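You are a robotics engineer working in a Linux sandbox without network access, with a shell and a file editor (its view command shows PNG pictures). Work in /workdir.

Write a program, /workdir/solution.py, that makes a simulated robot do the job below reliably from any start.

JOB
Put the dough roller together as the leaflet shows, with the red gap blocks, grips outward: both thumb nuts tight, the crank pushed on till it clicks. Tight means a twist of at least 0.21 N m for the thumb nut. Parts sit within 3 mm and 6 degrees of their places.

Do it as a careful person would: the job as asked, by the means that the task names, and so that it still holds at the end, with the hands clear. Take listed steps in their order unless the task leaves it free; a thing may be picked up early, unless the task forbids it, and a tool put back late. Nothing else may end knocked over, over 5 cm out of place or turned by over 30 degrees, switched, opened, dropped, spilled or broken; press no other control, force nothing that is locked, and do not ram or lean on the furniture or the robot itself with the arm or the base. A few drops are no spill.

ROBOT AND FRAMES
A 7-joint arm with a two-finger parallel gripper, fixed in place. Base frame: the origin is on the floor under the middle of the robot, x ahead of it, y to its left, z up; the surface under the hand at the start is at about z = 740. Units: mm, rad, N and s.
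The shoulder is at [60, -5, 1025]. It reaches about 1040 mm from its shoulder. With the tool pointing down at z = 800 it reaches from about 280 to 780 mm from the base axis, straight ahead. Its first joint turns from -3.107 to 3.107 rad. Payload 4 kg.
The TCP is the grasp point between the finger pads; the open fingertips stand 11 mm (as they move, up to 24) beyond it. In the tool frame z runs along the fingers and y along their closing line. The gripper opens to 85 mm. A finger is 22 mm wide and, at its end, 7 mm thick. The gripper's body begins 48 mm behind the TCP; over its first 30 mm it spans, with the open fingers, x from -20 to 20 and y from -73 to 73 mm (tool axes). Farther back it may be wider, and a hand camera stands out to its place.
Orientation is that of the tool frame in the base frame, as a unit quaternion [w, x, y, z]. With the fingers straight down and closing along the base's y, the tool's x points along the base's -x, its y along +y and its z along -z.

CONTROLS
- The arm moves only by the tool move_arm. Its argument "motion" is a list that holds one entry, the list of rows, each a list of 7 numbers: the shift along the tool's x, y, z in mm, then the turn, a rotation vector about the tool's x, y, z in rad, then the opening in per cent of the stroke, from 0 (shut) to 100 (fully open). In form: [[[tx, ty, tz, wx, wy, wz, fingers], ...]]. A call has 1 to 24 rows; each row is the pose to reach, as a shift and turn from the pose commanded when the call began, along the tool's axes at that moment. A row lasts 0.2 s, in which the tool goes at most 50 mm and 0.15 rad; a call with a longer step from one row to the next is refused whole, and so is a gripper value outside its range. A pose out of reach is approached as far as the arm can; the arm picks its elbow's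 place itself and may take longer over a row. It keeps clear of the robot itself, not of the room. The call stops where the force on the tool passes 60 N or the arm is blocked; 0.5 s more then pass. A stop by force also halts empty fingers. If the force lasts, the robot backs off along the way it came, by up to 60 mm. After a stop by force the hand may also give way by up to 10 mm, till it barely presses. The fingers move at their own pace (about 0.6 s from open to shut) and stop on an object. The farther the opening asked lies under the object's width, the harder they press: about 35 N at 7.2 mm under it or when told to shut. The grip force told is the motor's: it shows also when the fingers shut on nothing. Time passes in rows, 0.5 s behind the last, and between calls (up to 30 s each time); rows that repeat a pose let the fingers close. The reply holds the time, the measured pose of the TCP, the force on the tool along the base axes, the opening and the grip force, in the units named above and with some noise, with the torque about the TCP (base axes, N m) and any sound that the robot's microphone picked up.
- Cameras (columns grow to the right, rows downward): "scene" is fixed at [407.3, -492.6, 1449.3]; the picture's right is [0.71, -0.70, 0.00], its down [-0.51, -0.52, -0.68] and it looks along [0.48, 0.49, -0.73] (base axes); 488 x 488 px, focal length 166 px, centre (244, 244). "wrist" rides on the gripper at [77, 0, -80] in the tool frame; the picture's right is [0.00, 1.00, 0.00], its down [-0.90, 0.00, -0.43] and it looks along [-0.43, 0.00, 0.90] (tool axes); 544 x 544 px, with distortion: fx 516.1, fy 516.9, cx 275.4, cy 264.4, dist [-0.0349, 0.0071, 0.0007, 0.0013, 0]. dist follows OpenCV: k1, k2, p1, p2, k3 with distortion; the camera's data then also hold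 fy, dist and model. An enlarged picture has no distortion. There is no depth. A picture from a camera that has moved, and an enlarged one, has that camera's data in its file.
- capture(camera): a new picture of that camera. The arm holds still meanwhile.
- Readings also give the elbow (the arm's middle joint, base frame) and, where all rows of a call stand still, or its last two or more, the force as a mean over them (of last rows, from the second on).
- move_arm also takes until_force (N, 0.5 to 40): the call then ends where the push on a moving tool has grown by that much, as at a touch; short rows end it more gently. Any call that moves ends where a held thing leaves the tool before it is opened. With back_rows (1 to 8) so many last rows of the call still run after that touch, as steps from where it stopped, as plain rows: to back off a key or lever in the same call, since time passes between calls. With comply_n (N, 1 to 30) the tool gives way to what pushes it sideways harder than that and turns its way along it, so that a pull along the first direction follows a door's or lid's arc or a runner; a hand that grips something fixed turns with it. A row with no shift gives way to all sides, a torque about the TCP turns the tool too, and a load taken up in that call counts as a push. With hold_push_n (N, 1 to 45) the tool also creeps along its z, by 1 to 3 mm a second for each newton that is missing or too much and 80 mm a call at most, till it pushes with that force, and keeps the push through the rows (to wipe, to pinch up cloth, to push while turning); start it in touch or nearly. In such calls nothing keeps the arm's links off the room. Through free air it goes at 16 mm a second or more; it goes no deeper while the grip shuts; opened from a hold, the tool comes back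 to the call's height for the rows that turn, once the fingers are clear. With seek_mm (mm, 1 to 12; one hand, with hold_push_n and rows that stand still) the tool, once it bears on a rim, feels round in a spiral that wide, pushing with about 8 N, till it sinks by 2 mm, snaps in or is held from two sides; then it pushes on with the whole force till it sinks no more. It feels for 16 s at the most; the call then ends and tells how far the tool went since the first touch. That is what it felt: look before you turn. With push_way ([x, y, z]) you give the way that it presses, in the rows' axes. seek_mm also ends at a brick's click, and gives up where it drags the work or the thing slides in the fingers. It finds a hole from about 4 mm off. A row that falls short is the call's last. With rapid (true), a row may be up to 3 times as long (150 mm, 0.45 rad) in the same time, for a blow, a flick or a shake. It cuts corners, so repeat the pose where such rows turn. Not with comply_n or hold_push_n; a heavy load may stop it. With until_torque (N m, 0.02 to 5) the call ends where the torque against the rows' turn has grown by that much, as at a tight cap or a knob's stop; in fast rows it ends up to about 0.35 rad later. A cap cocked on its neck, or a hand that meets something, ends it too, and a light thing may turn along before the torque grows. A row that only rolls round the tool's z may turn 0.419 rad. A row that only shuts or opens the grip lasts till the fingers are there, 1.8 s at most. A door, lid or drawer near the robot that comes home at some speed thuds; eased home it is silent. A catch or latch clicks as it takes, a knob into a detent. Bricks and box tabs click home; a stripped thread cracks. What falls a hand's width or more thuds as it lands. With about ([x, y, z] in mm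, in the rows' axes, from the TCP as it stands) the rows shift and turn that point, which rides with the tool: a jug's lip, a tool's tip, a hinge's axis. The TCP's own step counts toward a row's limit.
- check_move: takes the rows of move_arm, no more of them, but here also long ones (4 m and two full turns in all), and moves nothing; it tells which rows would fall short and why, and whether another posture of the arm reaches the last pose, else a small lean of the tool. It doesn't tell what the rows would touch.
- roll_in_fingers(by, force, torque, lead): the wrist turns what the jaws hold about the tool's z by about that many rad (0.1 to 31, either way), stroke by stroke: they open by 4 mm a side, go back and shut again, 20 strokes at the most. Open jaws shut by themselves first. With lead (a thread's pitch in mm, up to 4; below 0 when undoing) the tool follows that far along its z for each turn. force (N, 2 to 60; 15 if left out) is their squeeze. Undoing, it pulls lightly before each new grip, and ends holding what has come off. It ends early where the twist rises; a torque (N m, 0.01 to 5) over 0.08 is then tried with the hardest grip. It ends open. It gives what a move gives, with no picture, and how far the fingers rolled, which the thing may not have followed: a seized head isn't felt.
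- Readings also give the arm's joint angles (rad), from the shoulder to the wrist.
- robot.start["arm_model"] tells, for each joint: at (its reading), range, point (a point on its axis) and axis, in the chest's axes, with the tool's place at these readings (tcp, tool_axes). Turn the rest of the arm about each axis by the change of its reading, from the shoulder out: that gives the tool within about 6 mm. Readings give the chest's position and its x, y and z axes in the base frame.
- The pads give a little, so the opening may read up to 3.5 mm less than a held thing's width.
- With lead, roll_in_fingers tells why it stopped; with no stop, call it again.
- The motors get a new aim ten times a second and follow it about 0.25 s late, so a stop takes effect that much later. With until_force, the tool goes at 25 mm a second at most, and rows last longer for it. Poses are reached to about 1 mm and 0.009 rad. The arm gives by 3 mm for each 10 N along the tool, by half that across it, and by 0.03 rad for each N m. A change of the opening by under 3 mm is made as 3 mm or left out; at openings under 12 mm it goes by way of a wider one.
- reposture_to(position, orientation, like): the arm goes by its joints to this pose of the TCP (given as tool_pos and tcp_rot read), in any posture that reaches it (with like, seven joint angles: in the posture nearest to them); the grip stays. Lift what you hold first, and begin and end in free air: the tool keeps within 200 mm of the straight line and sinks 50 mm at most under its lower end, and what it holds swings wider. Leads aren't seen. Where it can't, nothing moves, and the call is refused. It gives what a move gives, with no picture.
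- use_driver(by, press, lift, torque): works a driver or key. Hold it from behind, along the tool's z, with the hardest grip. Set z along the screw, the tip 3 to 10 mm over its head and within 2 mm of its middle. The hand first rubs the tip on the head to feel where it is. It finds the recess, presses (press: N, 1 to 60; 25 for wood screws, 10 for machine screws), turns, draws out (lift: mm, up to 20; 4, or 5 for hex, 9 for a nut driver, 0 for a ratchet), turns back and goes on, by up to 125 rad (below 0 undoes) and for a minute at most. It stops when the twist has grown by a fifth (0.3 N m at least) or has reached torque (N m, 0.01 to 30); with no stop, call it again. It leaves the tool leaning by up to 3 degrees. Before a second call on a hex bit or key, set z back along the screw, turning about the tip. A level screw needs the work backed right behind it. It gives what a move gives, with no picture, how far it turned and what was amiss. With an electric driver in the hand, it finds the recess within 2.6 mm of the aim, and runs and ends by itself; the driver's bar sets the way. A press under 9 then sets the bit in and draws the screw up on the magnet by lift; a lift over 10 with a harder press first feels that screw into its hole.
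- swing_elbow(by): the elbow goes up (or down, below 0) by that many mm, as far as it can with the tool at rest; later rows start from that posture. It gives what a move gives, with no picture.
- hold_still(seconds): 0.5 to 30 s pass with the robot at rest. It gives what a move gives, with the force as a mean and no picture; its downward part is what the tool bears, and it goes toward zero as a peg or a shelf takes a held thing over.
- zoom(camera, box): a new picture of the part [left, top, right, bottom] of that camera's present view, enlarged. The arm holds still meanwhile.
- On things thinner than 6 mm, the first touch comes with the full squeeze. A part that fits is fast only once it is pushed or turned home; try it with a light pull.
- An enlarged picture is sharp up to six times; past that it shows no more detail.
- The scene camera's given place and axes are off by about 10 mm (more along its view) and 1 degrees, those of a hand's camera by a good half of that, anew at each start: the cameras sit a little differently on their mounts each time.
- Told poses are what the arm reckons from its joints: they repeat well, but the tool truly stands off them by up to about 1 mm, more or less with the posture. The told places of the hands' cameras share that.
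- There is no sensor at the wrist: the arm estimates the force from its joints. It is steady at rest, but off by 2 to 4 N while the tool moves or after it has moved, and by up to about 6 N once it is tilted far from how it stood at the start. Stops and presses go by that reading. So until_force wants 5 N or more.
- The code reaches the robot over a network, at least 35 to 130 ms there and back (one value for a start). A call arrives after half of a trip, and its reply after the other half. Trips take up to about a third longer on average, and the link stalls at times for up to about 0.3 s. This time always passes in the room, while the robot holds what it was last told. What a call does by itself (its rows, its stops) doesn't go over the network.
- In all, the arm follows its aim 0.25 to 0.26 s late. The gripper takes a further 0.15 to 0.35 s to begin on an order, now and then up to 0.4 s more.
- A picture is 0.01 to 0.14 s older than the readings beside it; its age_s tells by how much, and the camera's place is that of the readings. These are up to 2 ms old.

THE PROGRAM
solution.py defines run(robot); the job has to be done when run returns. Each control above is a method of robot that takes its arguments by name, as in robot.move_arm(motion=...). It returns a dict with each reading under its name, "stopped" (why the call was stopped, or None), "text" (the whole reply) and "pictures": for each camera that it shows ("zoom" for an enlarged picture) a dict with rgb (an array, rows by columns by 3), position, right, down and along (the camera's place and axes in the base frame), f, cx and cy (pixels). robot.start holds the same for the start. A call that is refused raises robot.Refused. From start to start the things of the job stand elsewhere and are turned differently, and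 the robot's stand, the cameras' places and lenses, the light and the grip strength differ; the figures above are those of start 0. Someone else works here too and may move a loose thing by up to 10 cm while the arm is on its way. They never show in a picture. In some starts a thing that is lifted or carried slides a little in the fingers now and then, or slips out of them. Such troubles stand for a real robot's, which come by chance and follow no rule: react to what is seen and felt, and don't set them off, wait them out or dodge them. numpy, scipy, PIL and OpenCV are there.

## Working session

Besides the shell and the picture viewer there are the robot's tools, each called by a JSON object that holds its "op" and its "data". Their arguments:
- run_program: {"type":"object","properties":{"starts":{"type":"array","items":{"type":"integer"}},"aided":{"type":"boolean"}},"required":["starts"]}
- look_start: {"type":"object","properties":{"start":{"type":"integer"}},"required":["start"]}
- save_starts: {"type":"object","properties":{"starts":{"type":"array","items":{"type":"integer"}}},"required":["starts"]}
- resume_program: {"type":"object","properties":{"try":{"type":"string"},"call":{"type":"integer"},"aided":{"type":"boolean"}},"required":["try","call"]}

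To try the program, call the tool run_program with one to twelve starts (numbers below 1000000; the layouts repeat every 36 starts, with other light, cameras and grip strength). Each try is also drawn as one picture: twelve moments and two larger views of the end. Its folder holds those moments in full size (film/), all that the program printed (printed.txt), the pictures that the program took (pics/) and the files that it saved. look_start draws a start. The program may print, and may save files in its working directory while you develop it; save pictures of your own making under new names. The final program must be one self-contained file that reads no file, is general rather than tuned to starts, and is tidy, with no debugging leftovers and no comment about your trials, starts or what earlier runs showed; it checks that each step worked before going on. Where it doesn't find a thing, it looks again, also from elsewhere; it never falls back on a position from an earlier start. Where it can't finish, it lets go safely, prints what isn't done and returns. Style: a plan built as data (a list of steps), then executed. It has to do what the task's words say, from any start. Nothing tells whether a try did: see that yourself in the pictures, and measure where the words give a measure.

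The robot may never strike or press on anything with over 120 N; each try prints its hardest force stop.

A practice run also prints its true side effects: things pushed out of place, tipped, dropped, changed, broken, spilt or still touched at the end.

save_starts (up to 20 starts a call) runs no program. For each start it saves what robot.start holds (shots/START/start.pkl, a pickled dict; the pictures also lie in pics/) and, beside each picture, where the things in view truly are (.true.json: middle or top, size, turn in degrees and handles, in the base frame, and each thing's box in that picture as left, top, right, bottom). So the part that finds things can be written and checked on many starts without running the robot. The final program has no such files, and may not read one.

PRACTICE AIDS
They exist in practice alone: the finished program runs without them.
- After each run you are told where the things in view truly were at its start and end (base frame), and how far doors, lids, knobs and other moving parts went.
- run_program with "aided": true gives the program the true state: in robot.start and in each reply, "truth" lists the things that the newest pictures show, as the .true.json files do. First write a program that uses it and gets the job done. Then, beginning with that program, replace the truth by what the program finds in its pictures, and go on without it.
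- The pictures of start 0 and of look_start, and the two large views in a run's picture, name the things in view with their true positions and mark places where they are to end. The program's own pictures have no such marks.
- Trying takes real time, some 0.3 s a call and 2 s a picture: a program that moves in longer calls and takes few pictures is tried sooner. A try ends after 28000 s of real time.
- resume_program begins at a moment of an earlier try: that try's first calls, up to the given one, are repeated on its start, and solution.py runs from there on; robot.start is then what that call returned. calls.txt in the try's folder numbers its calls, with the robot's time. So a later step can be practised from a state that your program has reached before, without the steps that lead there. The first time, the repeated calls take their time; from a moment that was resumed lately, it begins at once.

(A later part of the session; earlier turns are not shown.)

```bash
cd /workdir; cat src/c_edges.py src/d_search.py
```

```text
# ---------------------------------------------------------------- fitting shapes to pictures

def told_pose(picture):
    u, _, vt = np.linalg.svd(np.c_[picture["right"], picture["down"], picture["along"]])
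    return pose(u @ vt, picture["position"])


class Camera:
    """What is learnt of the hand camera: its error on the mount, and the table's tones in its pictures."""

    def __init__(self, picture, tool):
        self.mount, self.table = np.eye(4), np.zeros(3, np.float32)
        self.on_tool = inv(tool) @ told_pose(picture)
        self.f, self.centre, self.size = picture["f"], np.array([picture["cx"], picture["cy"]]), len(picture["rgb"])

    def window(self, tool, point, radius):
        """The square of the picture that holds a ball round the point."""
        local = apply(inv(tool @ self.on_tool @ self.mount), point)
        half = min(self.f * radius / max(local[2], 1), self.size / 2)
        middle = np.clip(self.f * local[:2] / max(local[2], 1) + self.centre, half, self.size - half)
        return np.clip([*(middle - half), *(middle + half)], 0, self.size).tolist()


class View:
    """An undistorted picture of the hand camera."""

    def __init__(self, picture, camera, tool, opening):
        self.rgb = np.asarray(picture["rgb"])
        self.size = self.rgb.shape[0]
        self.f, self.centre = picture["f"], np.array([picture["cx"], picture["cy"]]) - 0.5
        self.told = told_pose(picture)
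        self.mount, self.table, self.tool, self.opening = camera.mount, camera.table, tool, opening
        self.hand = [(fingers(opening), tool)]
        log = np.log(cv2.GaussianBlur(self.rgb.astype(np.float32), (0, 0), 0.8) + 12)
        r, g, b = log.transpose(2, 0, 1)
        self.tones = np.dstack([(r + g + b) / 3, 1.5 * (r - g), 1.2 * (g - b)])

    @property
    def camera(self):
        return self.told @ self.mount

    @property
    def eye(self):
        return self.camera[:3, 3]

    def pixels(self, points):
        local = apply(inv(self.camera), points)
        return self.f * local[..., :2] / np.maximum(local[..., 2:], 1) + self.centre

    def ray(self, pixels):
        flat = (np.asarray(pixels, float) - self.centre) / self.f
        return unit(np.concatenate([flat, np.ones_like(flat[..., :1])], -1) @ self.camera[:3, :3].T)

    def on_level(self, pixels, z):
        ray = self.ray(pixels)
        return self.eye + ray * ((z - self.eye[2]) / np.minimum(ray[..., 2:], -0.05))

    def scale(self, point):
        """Pixels per mm at a point."""
        return self.f / max(apply(inv(self.camera), point)[2], 20)

    def inside(self, pixels, margin=3):
        return ((pixels > margin) & (pixels < self.size - 1 - margin)).all(-1)

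    def hidden(self, points, others=()):
        out = np.zeros(len(points), bool)
        for things, grow in ((self.hand, 1.5), (others, 0.3)):
            for shape, T in things:
                back = inv(T)
                out |= shape.hides(apply(back, self.eye), apply(back, points), grow)
        return out

    def silhouette(self, shape, T):
        mask = np.zeros((self.size, self.size), np.uint8)
        for solid in shape.solids:
            corners = np.clip(self.pixels(apply(T, solid.corners)), -5000, 5000)
            cv2.fillConvexPoly(mask, cv2.convexHull(np.round(corners * 4).astype(np.int32)), 1, shift=2)
        return mask > 0

    def covered(self, others=()):
        """The pixels that the hand and these things take up (of a board, its rim), and the picture's rim."""
        mask = np.ones((self.size, self.size), np.uint8)
        mask[1:-1, 1:-1] = 0
        for shape, T in [*self.hand, *others]:
            area = self.silhouette(shape, T).astype(np.uint8)
            mask |= area - cv2.erode(area, np.ones((7, 7), np.uint8)) if shape is BOARD_SHAPE else area
        return cv2.dilate(mask, np.ones((7, 7), np.uint8)) > 0

    def hues(self):
        """Brightness, red over green and green over blue, each against the table's."""
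        return (self.tones - self.table).transpose(2, 0, 1)

    @cached_property
    def edges(self):
        return edge_map(self)


class Match:
    """A shape's edge points in one view, each paired with the likeliest picture edge within `reach` mm."""

    def __init__(self, view, shape, T, others, reach, own=False):
        points, tangents, bounding = shape.outline(apply(inv(T), view.eye))
        world, tangents = apply(T, points), tangents @ T[:3, :3].T
        pixels = view.pixels(world)
        along = view.pixels(world + 0.1 * tangents) - pixels
        self.scale = view.scale(apply(T, shape.middle))
        use = view.inside(pixels) & (np.linalg.norm(along, axis=1) > 0.025 * self.scale)
        use &= own | ~view.hidden(world, others)
        self.view, self.points, self.bounding = view, points[use], bounding[use]
        self.pixels, along = pixels[use], unit(along[use])
        self.normal = np.c_[-along[:, 1], along[:, 0]]
        self.found = self.strength = self.miss = np.zeros(0)
        if use.any():
            self.pair(along, max(reach * self.scale, 2.5))

    def pair(self, along, reach):
        steps = np.arange(-int(reach) - 2, int(reach) + 3)
        line = self.pixels[:, None] + steps[:, None] * self.normal[:, None]
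        profile = sum(cv2.remap(self.view.tones, (line + k * along[:, None]).astype(np.float32), None,
                                cv2.INTER_LINEAR, borderMode=cv2.BORDER_REPLICATE) for k in (-2, -1, 0, 1, 2)) / 5
        slope = np.linalg.norm(profile[:, 2:] - profile[:, :-2], axis=2) / 2
        before, here, after = slope[:, :-2], slope[:, 1:-1], slope[:, 2:]
        steps = steps[2:-2]
        peak = (here >= before) & (here > after)
        merit = peak * here / (here + 0.04) * np.exp(-0.5 * (steps / (0.6 * reach)) ** 2)
        rows, best = np.arange(len(merit)), merit.argmax(1)
        a, b, c = before[rows, best], here[rows, best], after[rows, best]
        self.miss = steps[best] + np.clip(0.5 * (a - c) / np.minimum(a - 2 * b + c, -1e-6), -0.5, 0.5)
        self.strength = peak[rows, best] * b ** 2 / (b ** 2 + 0.025 ** 2)
        self.found = (self.pixels * self.normal).sum(1) + self.miss

    def linearised(self, T):
        """Residuals in mm, and their slopes by a nudge of the shape and of the camera's mount."""
        view, camera = self.view, self.view.camera
        world = apply(T, self.points)
        local = apply(inv(camera), world)
        depth = np.maximum(local[:, 2:], 1)
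        flat = local[:, :2] / depth
        residual = ((view.f * flat + view.centre) * self.normal).sum(1) - self.found
        by_local = np.c_[self.normal, -(self.normal * flat).sum(1)] * view.f / depth / self.scale
        by_world = by_local @ camera[:3, :3].T
        return (residual / self.scale, np.c_[by_world, np.cross(world - T[:3, 3], by_world)],
                -np.c_[by_local, np.cross(local, by_local)])

    def weights(self, residual, width):
        width = max(width, 0.7 / self.scale)
        return self.strength * np.where(self.bounding, 1, 0.5) / (1 + (residual / width) ** 2) ** 2


def agreement(views, shape, T, others=()):
    """The share of the shape's visible edges that the pictures bear out."""
    hit = total = 0
    for view in views:
        m = Match(view, shape, T, others, 1.2)
        weight = np.where(m.bounding, 1, 0.35)
        hit += (weight * m.strength * np.exp(-0.5 * (m.miss / max(0.45 * m.scale, 0.9)) ** 2)).sum()
        total += weight.sum()
    return hit / max(total + 5, 0.15 * len(shape.marks))


def fit(views, shape, T, others=(), reaches=(5, 3, 2, 1.2, 0.8), prior=None):
    """The pose near T at which the shape's edges meet those of the pictures.

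    `prior` is a pose and a 6 x 6 stiffness that holds the fit to it."""
    for reach in reaches:
        matches = [m for m in (Match(v, shape, T, others, reach) for v in views) if len(m.points)]
        for width in (0.8 * reach, 0.5 * reach, 0.3 * reach):
            H = np.diag([0.05] * 3 + [0.05 * shape.radius ** 2] * 3)
            g = np.zeros(6)
            for m in matches:
                residual, J, _ = m.linearised(T)
                w = m.weights(residual, width)
                H, g = H + (J.T * w) @ J, g + J.T @ (w * residual)
            if prior is not None:
                H, g = H + prior[1], g + prior[1] @ offset(prior[0], T)
            T = nudged(T, -np.linalg.solve(H, g))
    return T


def near(T, mm, degrees, axes=np.eye(4)):
    """A prior that holds a pose about that closely, along and about each of the axes."""
    spread = np.r_[np.broadcast_to(mm, 3), np.radians(np.broadcast_to(degrees, 3))]
    both = np.kron(np.eye(2), axes[:3, :3])
    return T, both @ np.diag(4 / spread ** 2) @ both.T


def level_prior(T, mm, degrees):
    """A prior that holds only a pose's height and lean."""
    return near(T, (1e3, 1e3, mm), (degrees, degrees, 1e3))


def calibrate(mount, pad_views, views=(), shape=None, T=np.eye(4), reaches=(9, 8, 6, 5, 4, 3, 2, 1.2, 0.8, 0.6)):
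    """Corrects `mount` in place, by the pads in some views and by a level thing in others; gives that thing's pose."""
    held, stiffness = level_prior(T, 1.5, 0.15)
    loose = np.diag([0.03] * 3 + [0.1 / 0.002 ** 2] * 3)
    for reach in reaches:
        matches = [(Match(v, shape, T, (), reach), None) for v in views]
        matches += [(Match(v, pad_shape(v.opening), v.tool, (), min(reach, 2), own=True), v.tool) for v in pad_views]
        for width in (0.8 * reach, 0.5 * reach, 0.3 * reach):
            H, g = np.diag([0.05] * 3 + [500] * 3 + [0] * 6), np.zeros(12)
            H[:6, :6] += stiffness
            H[6:, 6:] += loose
            g[:6], g[6:] = stiffness @ offset(held, T), loose @ offset(np.eye(4), mount)
            for m, fixed in matches:
                if len(m.points):
                    residual, by_pose, by_mount = m.linearised(T if fixed is None else fixed)
                    J, w = np.c_[by_pose * (fixed is None), by_mount], m.weights(residual, width)
                    H, g = H + (J.T * w) @ J, g + J.T @ (w * residual)
            step = -np.linalg.solve(H, g)
            T = nudged(T, step[:6])
            mount[:] = mount @ nudged(np.eye(4), step[6:])
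    return T


# ---------------------------------------------------------------- searching pictures for a shape

BINS = 8


def edge_map(view):
    """Thin edges of a picture, and the direction of their normals in bins."""
    dx, dy = (cv2.Sobel(view.tones, cv2.CV_32F, *order, scale=0.125) for order in ((1, 0), (0, 1)))
    xx, yy, xy = (cv2.GaussianBlur((a * b).sum(2), (0, 0), 0.7) for a, b in ((dx, dx), (dy, dy), (dx, dy)))
    way = 0.5 * np.arctan2(2 * xy, xx - yy)
    slope = np.sqrt((xx + yy + np.hypot(xx - yy, 2 * xy)) / 2)
    gx, gy = (100 * 16 * slope * f(way) for f in (np.cos, np.sin))
    edges = cv2.Canny(gx.astype(np.int16), gy.astype(np.int16), 16 * 2.2, 16 * 4.0, L2gradient=True) > 0
    return edges, way * BINS / np.pi


class Evidence:
    """What one view says for a shape's edge (by direction) or its inside at each pixel."""

    def __init__(self, view, tint, free, tolerance):
        self.view = view
        edges, way = view.edges
        maps = []
        for k in range(BINS):
            alike = edges & free & (np.abs((way - k + BINS / 2) % BINS - BINS / 2) < 1)
            near = np.exp(-0.5 * (cv2.distanceTransform((~alike).astype(np.uint8), cv2.DIST_L2, 3) / tolerance) ** 2)
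            maps.append(near - 0.7 * cv2.blur(near, (int(12 * tolerance),) * 2))
        maps.append(tint(view) if tint else np.zeros_like(maps[0]))
        self.maps = (np.array(maps) * free).astype(np.float32).ravel()
        self.free = free.ravel()

    def tally(self, shape, T, shifts):
        """Sums of evidence and counts of seen points, for edges and inside, with the shape shifted from T."""
        view = self.view
        points, tangents, bounding = shape.outline(apply(inv(T), view.eye), coarse=True)
        back = inv(view.camera)
        world = apply(T, points)
        along = view.pixels(world + tangents @ T[:3, :3].T) - view.pixels(world)
        layer = np.r_[np.round(np.arctan2(along[:, 0], -along[:, 1]) * BINS / np.pi).astype(int) % BINS,
                      np.full(len(shape.core), BINS)]
        local = apply(back @ T, np.vstack([points, shape.core])).astype(np.float32)
        moves = (shifts @ back[:3, :3].T).astype(np.float32)
        zoom = np.float32(view.f) / np.maximum(local[:, 2] + moves[:, 2:], np.float32(20))
        column, row = (np.clip((local[:, k] + moves[:, k:k + 1]) * zoom + np.float32(view.centre[k] + 0.5), 0, view.size - 1)
                       .astype(np.int32) for k in (0, 1))
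        index = row * view.size + column
        weights = np.zeros((len(local), 2), np.float32)
        weights[:len(points), 0] = np.where(bounding, 1, 0.4) / max(np.where(bounding, 1, 0.4).sum(), 1)
        weights[len(points):, 1] = 1 / len(shape.core)
        return np.array([self.maps[index + layer * view.size ** 2] @ weights, self.free[index] @ weights])


def resting(shape, up, level, yaw, place):
    """The shape with its direction `up` upward, its lowest point on that level and its middle over the place."""
    T = turn(Z, yaw) @ swing(np.asarray(up, float), Z)
    middle = apply(T, shape.middle)
    return shift(place[0] - middle[0], place[1] - middle[1], level - lowest(shape, T)) @ T


def overlaps(shape, T, others):
    """Whether a good part of the shape would lie inside another thing."""
    return any((other.distance(apply(inv(U) @ T, shape.core)) < 0).mean() > 0.3 for other, U in others)


def search(views, kind, rests, place, span, others=(), keep=5):
    """The likeliest poses of a kind of thing with its middle within `span` mm of a place."""
    shape = kind.shape
    step = float(np.clip(shape.radius / 20, 1.8, 7))
    ticks = np.arange(-int(span / step), int(span / step) + 1) * step
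    shifts = np.array([(x, y, 0) for x in ticks for y in ticks])
    turns = np.linspace(0, kind.period, int(np.radians(kind.period) * shape.radius / (2.4 * step)) + 1, endpoint=False)
    middle = np.r_[place[:2], TABLE + 20]
    views = [v for v in views if v.inside(v.pixels(middle), -0.7 * (span + shape.radius) * v.scale(middle))]
    evidence = [Evidence(v, kind.tint, ~v.covered(others), max(0.8 * step * v.scale(middle), 1.5)) for v in views]
    found = []
    for (up, level), yaw in itertools.product(rests, turns if evidence else ()):
        T = resting(shape, up, level, yaw, place)
        sums, seen = sum(e.tally(shape, T, shifts) for e in evidence)
        score = (sums / (seen + 0.35)) @ (1, 0.5)
        found.append((score.max(), shift(shifts[score.argmax()]) @ T))
    best = []
    for _, T in sorted(found, key=lambda entry: -entry[0]):
        new = all(np.abs(apply(T, shape.corners) - apply(U, shape.corners)).max() > 4 * step for U in best)
        if new and not overlaps(shape, T, others):
            best.append(T)
            if len(best) == keep:
                break
    return best


def find_pads(views):
    """Shifts the camera on its mount till the pads lie where these views show them."""
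    ticks = np.arange(-20, 21.0)
    shifts = np.array(list(itertools.product(ticks, ticks, ticks[::2])))
    score = 0
    for view in views:
        evidence, shape = Evidence(view, None, np.ones((view.size, view.size), bool), 4), pad_shape(view.opening)
        parts = np.array_split(shifts @ view.camera[:3, :3].T, 8)
        score += np.concatenate([evidence.tally(shape, view.tool, part)[0, :, 0] for part in parts])
    mount = views[0].mount
    mount[:] = mount @ shift(-shifts[score.argmax()])
    calibrate(mount, views, reaches=(2, 1.2, 0.8, 0.6))


def merit(views, kind, T, others):
    """How well the pictures bear out the thing at this pose: by its edges, less its share of the wrong colour."""
    edges = agreement(views, kind.shape, T, others)
    if kind.tint is None:
        return edges
    right = seen = 0
    for view in views:
        shown = view.silhouette(kind.shape, T) & ~view.covered(others)
        right, seen = right + kind.tint(view)[shown].sum(), seen + shown.sum()
    return edges * min(0.3 + right / (seen + 1), 1)


def locate(views, kind, rests, place, span, others=(), keep=5):
    """The best fitting pose of a kind of thing near a place, and its merit."""
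    best = (0, None)
    for T in search(views, kind, rests, place, span, others, keep):
        showing = [v for v in views if v.inside(v.pixels(apply(T, kind.shape.corners))).any()]
        wide = np.clip(kind.shape.radius / 8, 3, 12)
        T = fit(showing, kind.shape, T, others, (wide, 0.6 * wide, 2, 1.2, 0.8), level_prior(T, 6, 8))
        best = max(best, (merit(showing, kind, T, others), T), key=lambda entry: entry[0])
    return best
```

```bash
cd /workdir; cat src/d_things.py src/e_arm.py src/f_bench.py
```

```text
# ---------------------------------------------------------------- kinds of things, and finding them

def ramp(value, none, full):
    return np.clip((value - none) / (full - none), 0, 1)


def green(view):
    _, warm, yellow = view.hues()
    return ramp(warm, -0.38, -0.55) * ramp(yellow, -0.55, -0.42)


def red(view):
    return ramp(view.hues()[1], 0.35, 0.6)


def blue(view):
    return ramp(view.hues()[2], -0.5, -0.65)


def brass(view):
    light, _, yellow = view.hues()
    return np.maximum(ramp(yellow, 0.3, 0.5), 0.6 * ramp(light, 0.42, 0.5))


def beech(view):
    _, warm, yellow = view.hues()
    return ramp(warm + yellow, 0.13, 0.24) * ramp(warm, 0.45, 0.35) * ramp(yellow, 0.4, 0.3)


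def grey(view):
    _, warm, yellow = view.hues()
    return ramp(yellow, -0.08, -0.2) * ramp(yellow, -0.6, -0.45) * ramp(warm, -0.5, -0.38) * ramp(warm, 0, -0.1)


def busy(view, width=2):
    return cv2.dilate(view.edges[0].astype(np.float32), np.ones((width, width), np.uint8))


def wooden(view):
    _, warm, yellow = view.hues()
    return (np.abs(warm) < 0.15) & (np.abs(yellow) < 0.12)


def paper(view):
    return ramp(view.hues()[2], -0.06, -0.14)


def tipped(*degrees):
    return [turn(X, -d)[:3, 2] for d in degrees]


def lying(ups, levels=(TABLE, BOARD)):
    return list(itertools.product(ups, levels))


# sign: what marks likely places; tint: its colour, if that is steady; period: the turn after which it looks the same;
# rests: the ways it may lie, as (its direction that points up, the level of its lowest point); sure: a merit that ends a search
Kind = namedtuple("Kind", "name shape sign tint period rests sure", defaults=[0.46])
BLOCK_UPS = [Z, Y, -Y, -Z, X, -X, unit([1, 0, 1.2]), unit([-1, 0, 1.2])]
KINDS = {kind.name: kind for kind in (
    Kind("leaflet", LEAFLET, green, paper, 360, lying([Z], [TABLE]), 0.62),
    Kind("frame", FRAME, green, green, 360, lying([Z], [TABLE])),
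    Kind("bridge", BRIDGE, green, green, 360, lying(tipped(0, 29, 75, 180))),
    Kind("board", BOARD_SHAPE, busy, None, 180, lying([Z], [TABLE]), 0.58),
    Kind("bosses", BOSSES, None, None, 360, []),
    Kind("wooden roller", WOOD, beech, beech, 180, lying([Z])),
    Kind("steel roller", STEEL, grey, grey, 360, lying([Z]), 0.4),
    Kind("red block", RED, red, red, 360, lying(BLOCK_UPS)),
    Kind("blue block", BLUE, blue, blue, 360, lying([Z, Y, -Y])),
    Kind("thumb nut", NUT, brass, brass, 360, lying(tipped(0, 45, 90, 180))),
    Kind("crank", CRANK, grey, grey, 360, lying([Z, -Z])),
    Kind("feed table", FEED, busy, None, 360, lying(tipped(0, *range(42, 123, 10), 180)), 0.52))}
CELL = 8
GRID = np.stack(np.meshgrid(np.arange(150, 1100, CELL), np.arange(-750, 750, CELL), [0], indexing="ij"), -1)[:, :, 0]


def from_above(views, sign, level, others=()):
    """The views' mean of a sign over the grid's cells at that level."""
    amount, looks = 0, 0.3
    for view in views:
        free = (~view.covered(others)).astype(np.float32)
        pixels = view.pixels(GRID + level * Z).astype(np.float32)
        amount += cv2.remap(cv2.blur(sign(view).astype(np.float32) * free, (5, 5)), pixels, None, cv2.INTER_LINEAR)
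        looks += cv2.remap(free, pixels, None, cv2.INTER_LINEAR)
    return amount / looks


def table_top(views):
    """The grid's cells that lie well inside the table's rim."""
    wood = cv2.erode((from_above(views, wooden, TABLE) > 0.5).astype(np.uint8), np.ones((3, 3), np.uint8))
    cv2.fillConvexPoly(wood, cv2.convexHull(cv2.findNonZero(wood)), 1)
    return cv2.erode(wood, np.ones((5, 5), np.uint8)) > 0


def likely_places(views, kind, others, top, count):
    """Places on the table where the views show most of the kind's sign, the likeliest first."""
    shape = kind.shape
    amount = from_above(views, lambda v: kind.sign(v) * busy(v, 9), TABLE + 10 + shape.high[2] / 3, others)
    amount = cv2.GaussianBlur(amount * (top | (shape is LEAFLET)), (0, 0), 0.4 * shape.radius / CELL)
    places = []
    while len(places) < count and amount.max() > 0.005:
        places.append(GRID[np.unravel_index(amount.argmax(), amount.shape)])
        amount[np.linalg.norm(GRID - places[-1], axis=2) < max(0.8 * shape.radius, 25)] = 0
    return places


def find(views, kind, others, top, tries=8):
    """The best fitting pose of a kind of thing anywhere in the views, and its merit."""
    best = (0, None)
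    for place in likely_places(views, kind, others, top, tries):
        found = locate(views, kind, kind.rests, place, max(0.65 * kind.shape.radius, 20), others, keep=3)
        best = max(best, found, key=lambda entry: entry[0])
        if best[0] > kind.sure:
            break
    return best


# ---------------------------------------------------------------- the arm

SHOULDER, UPPER_ARM, FOREARM, HAND_LENGTH = np.array([60, 0, 1025]), 421, 314.3, 309.5
ARM_LENGTH, WRIST_BEND = 731, 114


class Trouble(Exception):
    """A step could not be done this time."""


def wrist_centre(tool):
    return tool[:3, 3] - HAND_LENGTH * tool[:3, 2] - SHOULDER


def reach_left(tool):
    """How much farther (mm) the arm could stretch or fold with the tool at this pose."""
    stretch = np.linalg.norm(wrist_centre(tool))
    return min(ARM_LENGTH - stretch, stretch - 290)


def forearm(tool):
    """The elbow, taken to stand straight up, and the wrist."""
    centre = wrist_centre(tool)
    stretch, out = np.linalg.norm(centre), unit(centre)
    along = np.clip((stretch ** 2 + UPPER_ARM ** 2 - FOREARM ** 2) / (2 * stretch), -UPPER_ARM, UPPER_ARM)
    return SHOULDER + along * out + np.sqrt(UPPER_ARM ** 2 - along ** 2) * unit(Z - out[2] * out), SHOULDER + centre


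def reachable(tool, spare=0):
    elbow, wrist = forearm(tool)
    return reach_left(tool) > spare and angle(wrist - elbow, tool[:3, 2]) < WRIST_BEND


def lean_of(tool):
    return angle(tool[:3, 2], -Z)


def roll_of(tool):
    """About the last joint's angle (degrees) with the elbow up: 0 has the camera on the far side."""
    upright = swing(tool[:3, 2], -Z) @ tool
    return (heading(upright[:3, 0]) - heading(wrist_centre(tool)) + 180) % 360 - 180


def tool_at(at, pointing, roll):
    tool = shift(at) @ swing(-Z, pointing)
    way = heading(np.asarray(at) - HAND_LENGTH * unit(pointing) - SHOULDER)
    return tool @ turn(Z, way + roll + 180) @ DOWN


def within_reach(tool, spare=6):
    """The pose drawn toward the shoulder, level, till the arm reaches it."""
    centre = wrist_centre(tool)
    excess = np.linalg.norm(centre[:2]) - np.sqrt(max((ARM_LENGTH - spare) ** 2 - centre[2] ** 2, 0))
    return shift(-max(excess, 0) * unit(centre * (1, 1, 0))) @ tool


def between(A, B, mm, degrees):
    """Poses from A (left out) to B in even steps of at most that size."""
    distance, turned = gap(A, B)
    count = max(1, int(np.ceil(max(distance / mm, turned / degrees))))
    return [nudged(A, offset(A, B) * k / count) for k in range(1, count + 1)]


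def dense(path, mm, degrees):
    return [T for A, B in zip(path, path[1:]) for T in between(A, B, mm, degrees)]


def sweep(start, start_roll, goal):
    """Poses some 25 mm or 10 degrees apart from start to goal, on which the last joint keeps off its ends."""
    roll = roll_of(goal)
    if abs(roll) > 165 and roll * start_roll < 0:
        roll -= 360 * np.sign(roll)
    a, b = start[:3, 3], goal[:3, 3]
    count = int(max(abs(roll - start_roll) / 10, np.linalg.norm((b - a)[:2]) / 25, angle(start[:3, 2], goal[:3, 2]) / 10)) + 1
    return [tool_at(a + s * (b - a), (1 - s) * start[:3, 2] + s * goal[:3, 2], start_roll + s * (roll - start_roll))
            for s in np.linspace(0, 1, count + 1)]


def thinned(path, mm=1.5, degrees=1.5):
    """The path without the poses that lie on the line between those that are kept."""
    A, B = path[0], path[-1]
    whole, scale = offset(A, B), np.repeat([1 / mm, np.degrees(1) / degrees], 3)
    steps = np.array([offset(A, T) for T in path]) * scale
    shares = np.clip(steps @ (whole * scale) / max((whole * scale) @ (whole * scale), 1e-9), 0, 1)
    misses = np.linalg.norm(steps - np.outer(shares, whole * scale), axis=1)
    k = int(misses.argmax()) if misses.max() > 1 else len(path) // 2
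    if len(path) < 3 or misses.max() <= 1 and gap(A, B)[1] < 90:
        return [A, B]
    return thinned(path[:k + 1], mm, degrees)[:-1] + thinned(path[k:], mm, degrees)


class Arm:
    """The robot's controls in terms of tool poses in the base frame. `aim` is the pose last commanded."""

    def __init__(self, robot):
        self.robot, self.asked = robot, STROKE
        self.take(robot.start)

    def take(self, reply, aim=None):
        w, x, y, z = reply["tcp_rot"]
        self.tool = pose(Rotation.from_quat([x, y, z, w]).as_matrix(), reply["tool_pos"])
        self.opening, self.force = reply["gripper_width"], np.array(reply["wrist_force"])
        self.aim = self.tool if aim is None or reply["stopped"] or "commanded pose" in reply["text"] else aim
        self.reply = reply
        return reply

    @property
    def roll(self):
        roll = roll_of(self.tool)
        return roll + 360 * round((np.degrees(self.reply["joint angles"][6]) - roll) / 360)

    def rows(self, poses):
        rows, last = [], np.zeros(3)
        for T in poses:
            step = inv(self.aim) @ T
            short = rotvec(step)
            last = min(short, short - 2 * np.pi * unit(short), key=lambda w: np.linalg.norm(w - last))
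            rows.append([*map(float, step[:3, 3]), *map(float, last), 100 * self.asked / STROKE])
        return [rows]

    def reaches(self, poses):
        paths = (thinned([self.aim, *poses], size, size)[1:] for size in (1.5, 4, 8, 16, 32, 64))
        try:
            reply = self.robot.check_move(motion=self.rows(next(path for path in paths if len(path) <= 24)))
        except self.robot.Refused:
            return False
        return "fall short" not in reply["text"]

    def follow(self, poses, mm=45, degrees=8, **options):
        """Moves through the poses; tells whether the arm was stopped on the way."""
        steps = dense([self.aim, *poses], mm, degrees)
        for part in np.array_split(steps, -(-len(steps) // 20)):
            steps = dense([self.aim, part[0]], 48, 8.4) + list(part[1:])
            if self.take(self.robot.move_arm(motion=self.rows(steps), **options), part[-1])["stopped"]:
                return True
            if gap(self.tool, part[-1])[0] > 12:
                return True
        return False

    def go(self, *poses, mm=45):
        """Moves through free air."""
        if self.follow(poses, mm):
            raise Trouble((self.reply["stopped"] or "a pose was out of reach").split(";")[0])

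    def grip(self, opening):
        self.asked = float(np.clip(opening, 0, STROKE))
        self.take(self.robot.move_arm(motion=self.rows([self.aim] * 2)), self.aim)

    def rest(self, seconds=0.5):
        self.take(self.robot.hold_still(seconds=seconds), self.aim)

    def reposture(self, tool):
        x, y, z, w = Rotation.from_matrix(tool[:3, :3]).as_quat()
        like = [-np.radians(heading(wrist_centre(tool))), 0.5, 0, 1.3, 0, 1.3, np.radians(np.clip(roll_of(tool), -170, 170))]
        try:
            self.take(self.robot.reposture_to(position=tool[:3, 3].tolist(), orientation=[float(v) for v in (w, x, y, z)],
                                              like=[float(v) for v in like]))
        except self.robot.Refused as refusal:
            raise Trouble(f"the arm found no way ({refusal})") from None


# ---------------------------------------------------------------- what stands on the table, and ways round it

class Thing:
    """A thing that has been seen. Once it is built in, `seat` is its pose in the frame's axes."""

    def __init__(self, kind, T):
        self.kind, self.name, self.shape, self.pose, self.seat = kind, kind.name, kind.shape, T, None

    @property
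    def middle(self):
        return apply(self.pose, self.shape.middle)


class Bench:
    def __init__(self):
        self.things, self.top = [], None

    def named(self, name):
        return [thing for thing in self.things if thing.name == name]

    @property
    def frame(self):
        return self.named("frame")[0]

    def others(self, *skip):
        return [(thing.shape, thing.pose) for thing in self.things if thing not in skip]

    def move_frame(self, T):
        self.frame.pose = T
        for thing in self.things:
            if thing.seat is not None:
                thing.pose = T @ thing.seat

    def room(self, shape, T, skip=(), far=12):
        """How far a shape at this pose is from the table and the things on it, up to `far` mm."""
        least = min(far, lowest(shape, T) - TABLE)
        for other, U in self.others(*skip):
            if least > 0:
                least = clearance(shape, T, other, U, least)
        return least

    def hand_room(self, tool, opening, skip=(), far=12):
        """The same for the hand and forearm; only the fingers may touch the things to skip."""
        least = self.room(WRIST, tool, (), far + 3) - 3
        for leaflet in self.named("leaflet"):
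            least = min(least, LEAFLET.distance(apply(inv(leaflet.pose), np.linspace(*forearm(tool), 12))).min() - 55)
        return self.room(fingers(opening), tool, skip, least) if least > 0 else least

    def carry_room(self, tool, opening, load, far=12):
        """The same for the hand with its load, which is None or a thing and its pose in the tool's axes."""
        if load is None:
            return self.hand_room(tool, opening, (), far)
        thing, held = load
        kept, self.things = self.things, [other for other in self.things if other is not thing]
        least = self.room(thing.shape, tool @ held, (), self.hand_room(tool, opening, (), far))
        self.things = kept
        return least

    def clear(self, path, opening, load):
        """Whether the hand and its load keep clear along a path: by 9 mm, or less where its ends are tight."""
        ends = [(T[:3, 3], self.carry_room(T, opening, load) - 1) for T in (path[0], path[-1])]
        for T in dense(path, 14, 7):
            need = min(9, *(least + 0.04 * np.linalg.norm(T[:3, 3] - at) for at, least in ends))
            if not reachable(T, -3) or self.carry_room(T, opening, load) < need:
                return False
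        return True

    def hop(self, poses, floor, opening, load):
        """The poses, each at the least height over `floor` at which it and its neighbours are well clear."""
        def raised(T, z):
            return within_reach(shift(0, 0, z - T[2, 3]) @ T, 2)

        heights = [next((z for z in np.arange(floor, 1260, 14) if self.carry_room(raised(T, z), opening, load, 16) > 15), 1260)
                   for T in poses]
        heights = np.array([max(heights[max(k - 1, 0):k + 2]) for k in range(len(poses))])
        heights = np.minimum(np.maximum.accumulate(heights), np.maximum.accumulate(heights[::-1])[::-1])
        return [raised(T, z) for T, z in zip(poses, heights)]

    def routes(self, start, roll, goal, opening, load=None):
        """Clear ways from one pose of the tool to another, low ones first; each is a list of legs."""
        if load is None:
            straight = [start, *sweep(start, roll, goal)[1:-1], goal]
            if self.clear(straight, opening, load):
                yield [straight[1:]]
        lowest_end = min(start[2, 3], goal[2, 3])
        for floor, back in itertools.product((lowest_end + 12, max(lowest_end + 60, 980)), (0, 90, 180)):
            first, last = (T @ shift(0, 0, -back) if T[2, 3] < 1000 else T for T in (start, goal))
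            over = self.hop(sweep(first, roll, last), floor, opening, load)
            if over[0][2, 3] < first[2, 3]:
                over[0] = first
            if over[-1][2, 3] < last[2, 3]:
                over[-1] = last
            legs = [[first], over[:1], over[1:], [last], [goal]]
            legs = [leg for leg, before in zip(legs, [[start]] + legs) if max(gap(before[-1], leg[-1])) > 0.5]
            if self.clear([start] + sum(legs, []), opening, load):
                yield legs
```

```bash
cd /workdir; cat src/g_grasps.py src/h_scout.py
```

```text
# ---------------------------------------------------------------- grasps, and choosing among them

# tool: the tool's pose in the part's axes
Grasp = namedtuple("Grasp", "tool width cost")
# part: a pose of the part; it comes and goes along `way` for `mouth` mm; lean: the most that the tool may lean there
Spot = namedtuple("Spot", "part way mouth cost lean", defaults=(Z, 20, 0, 80))
# opening: that of the open fingers; back: where the open hand comes from or goes to
Hold = namedtuple("Hold", "cost spot tool opening back")


def pinch(point, closing, pointing, width, depth, cost=0):
    """The two grasps (camera on either side) whose fingertips stand `depth` mm beyond the point."""
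    at = np.asarray(point, float) + (depth - fingertip(width)) * pointing
    return [Grasp(pose(np.c_[np.cross(y, pointing), y, pointing], at), width, cost) for y in (closing, -closing)]


def downward(axis, degrees):
    return -turn(axis, degrees)[:3, 2]


def roller_grasps():
    return [g for pitch in range(-32, 33, 8) for g in pinch((0.5, 0, 0), Y, downward(Y, pitch), 36, 10)]


def block_grasps():
    grasps = []
    for pitch, out in itertools.product(range(-20, 71, 10), (0, 3.5)):
        sin, cos = np.sin(np.radians(pitch)), np.cos(np.radians(pitch))
        z = 12 + 7 * abs(sin)
        x = 5.5 + out + (11 * cos if pitch >= 0 else (11 - (27.9 - z) * sin) / cos)
        grasps += pinch((x, 0, z), Y, downward(Y, pitch), 14, 0, 1.5 * out)
    for roll, depth in itertools.product(range(-110, 111, 10), (3, 7)):
        grasps += pinch((0, 0, 16), X, downward(X, roll), 32, depth, 10 - depth)
    return grasps


def bridge_grasps():
    return [g for pitch, roll in itertools.product(range(-30, 31, 10), range(-30, 31, 15))
            for g in pinch((0, 0, 7), turn(X, roll)[:3, 1], turn(X, roll)[:3, :3] @ downward(Y, pitch), 13.8, 6)]


def nut_grasps():
    return pinch((0, 0, 15), Y, -Z, 29.5, 7)[:1] + [
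        g for pitch in (10, 20, 30, 40, 50) for g in pinch((0, 0, 10), Y, downward(Y, pitch), 29.5, 3)]


def feed_grasps():
    grasps = []
    for roll, y in itertools.product(range(-90, 91, 10), (-16, -8, 0, 8, 16)):
        sin, cos = abs(np.sin(np.radians(roll))), np.cos(np.radians(roll))
        if y * roll <= 0:
            grasps += pinch((55.5, y, 64.8 + max(8 * sin, 11 * sin - 3 * cos)), X, downward(X, roll), 4.6, 0,
                            0.1 * abs(y + 16 * np.sin(np.radians(roll))))
    return grasps


def crank_grasps():
    return [g for pitch, roll in itertools.product(range(-30, 31, 10), range(-180, 180, 20))
            for g in pinch((15, 37, 0), turn(X, roll)[:3, 1], turn(X, roll)[:3, :3] @ downward(Y, pitch), 21.4, 7)]


def spun(axis, step):
    return [turn(axis, a) for a in range(0, 360, step)]


# twins: turns that leave the part as it is; parks: its directions that point up where it is put down for a new grasp
Handling = namedtuple("Handling", "grasps twins parks")
HANDLING = {
    "steel roller": Handling(roller_grasps, spun(X, 10), [Z]),
    "wooden roller": Handling(roller_grasps, [a @ b for a in spun(Z, 180) for b in spun(X, 10)], [Z]),
    "red block": Handling(block_grasps, [np.eye(4)], [Z, Y, -Y]),
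    "bridge": Handling(bridge_grasps, spun(Z, 180), [Z]),
    "thumb nut": Handling(nut_grasps, spun(Z, 20), [Z]),
    "feed table": Handling(feed_grasps, spun(Z, 180), tipped(68.5)),
    "crank": Handling(crank_grasps, [np.eye(4)], [Z, -Z])}


@lru_cache(None)
def grasps_of(name):
    """The part's grasps in which only the pads touch it."""
    shape = KINDS[name].shape
    return [g for g in HANDLING[name].grasps() if clearance(fingers(g.width + 2), g.tool, shape, np.eye(4)) > 0.3
            and clearance(WRIST, g.tool, shape, np.eye(4)) > 3]


def strain(tool):
    """A cost for poses that are hard on the arm."""
    return (lean_of(tool) / 20) ** 2 + (max(abs(roll_of(tool)) - 60, 0) / 50) ** 2 + (max(30 - reach_left(tool), 0) / 12) ** 2


def best_hold(bench, thing, spots, grasp):
    """The best way to have the part in this grasp at any of the spots, or None."""
    options = []
    for spot in spots:
        tool = spot.part @ grasp.tool
        if (lean_of(tool) < spot.lean and abs(roll_of(tool)) < 166
                and reachable(tool) and reachable(shift(spot.way * spot.mouth) @ tool)):
            options.append((spot.cost + strain(tool), spot, tool))
    best, lay = None, thing.pose
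    for cost, spot, tool in sorted(options, key=lambda option: option[0]):
        if best is None or cost < best.cost:
            hold = free_hold(bench, thing, spot, tool, grasp.width)
            if hold is not None and (best is None or cost + hold.cost < best.cost):
                best = hold._replace(cost=cost + hold.cost)
    thing.pose = lay
    return best


def free_hold(bench, thing, spot, tool, width):
    """How the hand can come to and go from the part at this spot; the cost tells how tight that is."""
    least = 8
    for out in np.linspace(0, spot.mouth, int(spot.mouth / 20) + 2):
        thing.pose = shift(spot.way * out) @ spot.part
        least = min(least, bench.hand_room(shift(spot.way * out) @ tool, width, [thing], least))
        if least < 1.2:
            return None
    thing.pose, holds = spot.part, []
    for spread, away in itertools.product((18, 9), (-tool[:3, 2], Z)):
        room, back = least, shift(55 * away) @ tool
        for T in [tool] + between(tool, back, 19, 10):
            room = min(room, bench.hand_room(T, width + spread, [thing], room)) if room >= 1.2 else room
        if room >= 1.2 and reachable(back):
            holds.append(Hold(16 / room + (18 - spread) / 3, spot, tool, width + spread, back))
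            if room == least:
                break
    return min(holds, key=lambda hold: hold.cost, default=None)


def parking_spots(bench, thing):
    """Poses in free, handy places of the table where the part could be put down."""
    shape, handling = thing.shape, HANDLING[thing.name]
    cells = GRID[::3, ::3][cv2.erode(bench.top.astype(np.uint8), np.ones((15, 15), np.uint8))[::3, ::3] > 0]
    places = []
    for level in (TABLE, BOARD):
        points = cells + (level + 14) * Z
        free, edge = np.full(len(points), 130.0), np.full(len(points), -1e3)
        for other in bench.things:
            local = apply(inv(other.pose), points)
            if other.name == "board":
                edge = np.maximum(edge, (BOARD_SHAPE.high - np.abs(local))[:, :2].min(1))
            elif other is not thing:
                free = np.minimum(free, other.shape.distance(local))
        edge *= 1 if level == BOARD else -1
        out = np.linalg.norm((points - SHOULDER)[:, :2], axis=1)
        score = free - 0.3 * np.abs(out - 520) - 0.08 * np.linalg.norm(points - thing.middle, axis=1)
        fits = (free > shape.radius + 12) & (edge > shape.radius + 6)
        places += [(s, p, level) for s, p in zip(score[fits], points[fits])]
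    chosen = []
    for _, point, level in sorted(places, key=lambda place: -place[0]):
        if len(chosen) < 4 and all(np.linalg.norm(point - other) > 110 for other, _ in chosen):
            chosen.append((point, level))
    yaws = [0] if thing.name == "thumb nut" else range(0, 360, 30)
    return [resting(shape, up, level, yaw, point) for point, level in chosen for up in handling.parks for yaw in yaws]


class Planner:
    """Finds the cheapest chain of carries that takes a part to its seat, by way of the table if need be."""

    def __init__(self, bench, thing, start, seats):
        self.bench, self.thing, self.grasps = bench, thing, grasps_of(thing.name)
        self.holds = [self.holds_at(start), self.holds_at(seats)]

    def holds_at(self, spots):
        spots = [spot._replace(part=spot.part @ twin) for spot in spots for twin in HANDLING[self.thing.name].twins]
        return [best_hold(self.bench, self.thing, spots, grasp) for grasp in self.grasps]

    def first_carry(self):
        """The grasp's number and the site's (1 is the seat) for the first carry, or None."""
        costs = np.array([[np.inf if hold is None else hold.cost + grasp.cost / 2 for hold, grasp in zip(holds, self.grasps)]
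                          for holds in self.holds])
        if len(costs) == 2 and costs.sum(0).min() > 60 and np.isfinite(costs).any(1).all():
            parks = parking_spots(self.bench, self.thing)
            self.holds += [self.holds_at([Spot(T)]) for T in parks]
            if parks:
                return self.first_carry()
        carries = (costs[:, None] + costs[None]).min(2) + 25
        left = np.where(np.arange(len(costs)) == 1, 0, np.inf)
        for _ in range(2):
            left = np.minimum(left, (carries + left).min(1))
        site = 1 + int((carries[0] + left)[1:].argmin())
        return (int((costs[0] + costs[site]).argmin()), site) if np.isfinite(carries[0, site] + left[site]) else None


# ---------------------------------------------------------------- moving about and looking

STOCK = [("leaflet", 1), ("frame", 1), ("bridge", 1), ("board", 2), ("wooden roller", 1), ("steel roller", 1),
         ("red block", 2), ("blue block", 2), ("thumb nut", 2), ("crank", 1), ("feed table", 1)]
SEEN = 0.36


class Scout:
    """Moves the arm through free air, and keeps the bench up to date from the hand camera."""

    def __init__(self, robot):
        self.robot, self.arm, self.bench = robot, Arm(robot), Bench()
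        self.camera = Camera(robot.start["pictures"]["wrist"], self.arm.tool)
        self.load = None

    def route(self, goal):
        arm = self.arm
        routes = self.bench.routes(arm.aim, arm.roll, goal, arm.opening, self.load)
        return next((legs for legs in itertools.islice(routes, 4) if not legs or arm.reaches(sum(legs, []))), None)

    def travel(self, goal):
        legs = self.route(goal)
        for leg in legs or ():
            self.arm.go(*thinned([self.arm.aim, *leg])[1:], mm=45 if self.load is None else 32)
        return legs is not None

    def look(self, point=None, radius=1e4):
        window = self.camera.window(self.arm.tool, self.arm.tool[:3, 3] if point is None else point, radius)
        picture = self.robot.zoom(camera="wrist", box=window)["pictures"]["zoom"]
        return View(picture, self.camera, self.arm.tool, self.arm.opening)

    def survey(self, ahead=0):
        """Pictures of the whole table from above."""
        views, side = [], np.sign(self.arm.tool[1, 3] + 0.01)
        for k, y in enumerate((310 * side, 0, -310 * side)):
            for x, z, lean in [(640, 1290, 10), (560, 1270, 40)][::-1 if k == 1 else 1]:
                for more in (0, 6, 12):
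                    tool = turn(Y, -lean - more) @ turn(Z, 180) @ DOWN
                    if self.travel(shift((x + ahead - 5 * more, y, z) - (tool @ self.camera.on_tool)[:3, 3]) @ tool):
                        views.append(self.look())
                        break
        if not views:
            raise Trouble("the arm can't get over the table")
        return views

    def viewpoints(self, point, distance, eyes, target):
        """Poses of the tool that aim the camera at the point from other sides than `eyes`, the handiest first."""
        out, options = unit((point - SHOULDER) * (1, 1, 0)), []
        marks = apply(target.pose, target.shape.core)
        for lean, roll in itertools.product((0, 12, 24, 36), range(-150, 151, 30)):
            tool = tool_at(point, out * np.sin(np.radians(lean)) - Z * np.cos(np.radians(lean)), roll)
            camera = tool @ self.camera.on_tool @ self.camera.mount
            eye = point - distance * camera[:3, 2]
            tool = shift(eye - camera[:3, 3]) @ tool
            if (14 < angle(eye - point, Z) < 50 and all(angle(eye - point, e - point) > 30 for e in eyes)
                    and reachable(tool, 4)):
                hidden = np.any([shape.hides(apply(inv(T), eye), apply(inv(T), marks), -0.5)
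                                 for shape, T in self.bench.others(target)] or [marks[:, 0] * 0], axis=0).mean()
                options.append((lean + 0.15 * abs(roll - self.arm.roll) + 0.1 * abs(roll) + 150 * hidden, tool))
        tools = (tool for _, tool in sorted(options, key=lambda option: option[0]))
        return (tool for tool in tools if self.bench.hand_room(tool, self.arm.opening, far=20) > 18)

    def views_of(self, thing, count=2, distance=270, radius=None, eyes=()):
        views = []
        for _ in range(count):
            tools = self.viewpoints(thing.middle, distance, [*eyes, *(view.eye for view in views)], thing)
            if any(map(self.travel, itertools.islice(tools, 8))):
                views.append(self.look(thing.middle, radius or thing.shape.radius + 28))
        if not views:
            raise Trouble(f"the camera can't get a view of the {thing.name}")
        return views

    def take_stock(self):
        """Surveys the table, calibrates the camera on the fingers and the frame, and finds all things."""
        bench, views = self.bench, self.survey()
        find_pads(views[::2])
        self.camera.table[:] = np.median(np.concatenate([view.tones[~view.covered()] for view in views]), 0)
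        bench.top, spare = table_top(views), [-70, 50]
        for name, count in STOCK:
            for _ in range(count):
                score, T = find(views, KINDS[name], bench.others(), bench.top)
                while score < SEEN and spare:
                    views += self.survey(spare.pop())
                    score, T = find(views, KINDS[name], bench.others(), bench.top)
                note("stock", name, score, T)  # dev
                if score >= SEEN:
                    bench.things.append(Thing(KINDS[name], T))
            if name == "frame":
                if not bench.named("frame"):
                    raise Trouble("the frame was not found")
                close = self.views_of(bench.frame, 4, 370, 160)
                bench.frame.pose = calibrate(self.camera.mount, views, close, FRAME, level(bench.frame.pose))
                note("calibrated", offset(np.eye(4), self.camera.mount), agreement(close, FRAME, bench.frame.pose))  # dev
        guesses = [board.pose @ twin for board in bench.named("board") for twin in spun(Z, 180)]
        if guesses:
            bench.things.append(Thing(KINDS["bosses"], max(guesses, key=lambda T: agreement(views, BOSSES, T))))

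    def find_again(self, thing):
        """Looks for a thing that isn't where it was: first round about, then all over the table."""
        for looks in (lambda: self.views_of(thing, 2, 400, 1e4), self.survey, lambda: self.survey(-70)):
            score, T = find(looks(), thing.kind, self.bench.others(thing), self.bench.top)
            note("find again", thing.name, score, T)  # dev
            if score >= SEEN:
                thing.pose = T
                return
        raise Trouble(f"the {thing.name} was not found")

    def inspect(self, thing):
        """Measures a loose part from close by."""
        kind, others = thing.kind, self.bench.others(thing)
        for _ in range(3):
            views = self.views_of(thing)
            score, T = locate(views, kind, kind.rests, thing.middle, 22, others)
            note("inspect", thing.name, score, T)  # dev
            if score > 0.4:
                if kind.shape is STEEL:
                    T = max((T @ twin for twin in spun(Z, 180)), key=lambda U: agreement(views, SPLINE, U, others))
                thing.pose = fit(views, kind.shape, T, others, (2, 1.2, 0.8, 0.6))
                show(views, [(kind.shape, thing.pose)], others)  # dev
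                return
            self.find_again(thing)
        raise Trouble(f"the {thing.name} could not be made out")

    def measure_frame(self, views, more=()):
        """Fits the frame to the views; tells whether they bear it out."""
        frame = self.bench.frame
        others = [*self.bench.others(frame), *more]
        T = fit(views, FRAME, frame.pose, others, prior=near(frame.pose, (6, 6, 1), (0.15, 0.15, 3)))
        score = agreement(views, FRAME, T, others)
        note("frame", score, offset(frame.pose, T))  # dev
        if score > 0.33:
            self.bench.move_frame(T)
        return score > 0.33

    def follow_frame(self):
        """Finds the frame anew after it has been moved."""
        frame = self.bench.frame
        loose = [(thing.shape, thing.pose) for thing in self.bench.things if thing.seat is None and thing is not frame]
        score, T = find(self.views_of(frame, 2, 450, 1e4), frame.kind._replace(tint=None), loose, self.bench.top)
        note("follow frame", score, T)  # dev
        if score < 0.3:
            raise Trouble("the frame was not found")
        self.bench.move_frame(level(T))
        self.measure_frame(self.views_of(frame, 2, 370, 160))


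def level(T):
    """The pose set flat on the table."""
    return shift(*T[:2, 3], TABLE) @ turn(Z, heading(T[:3, 0]))
```

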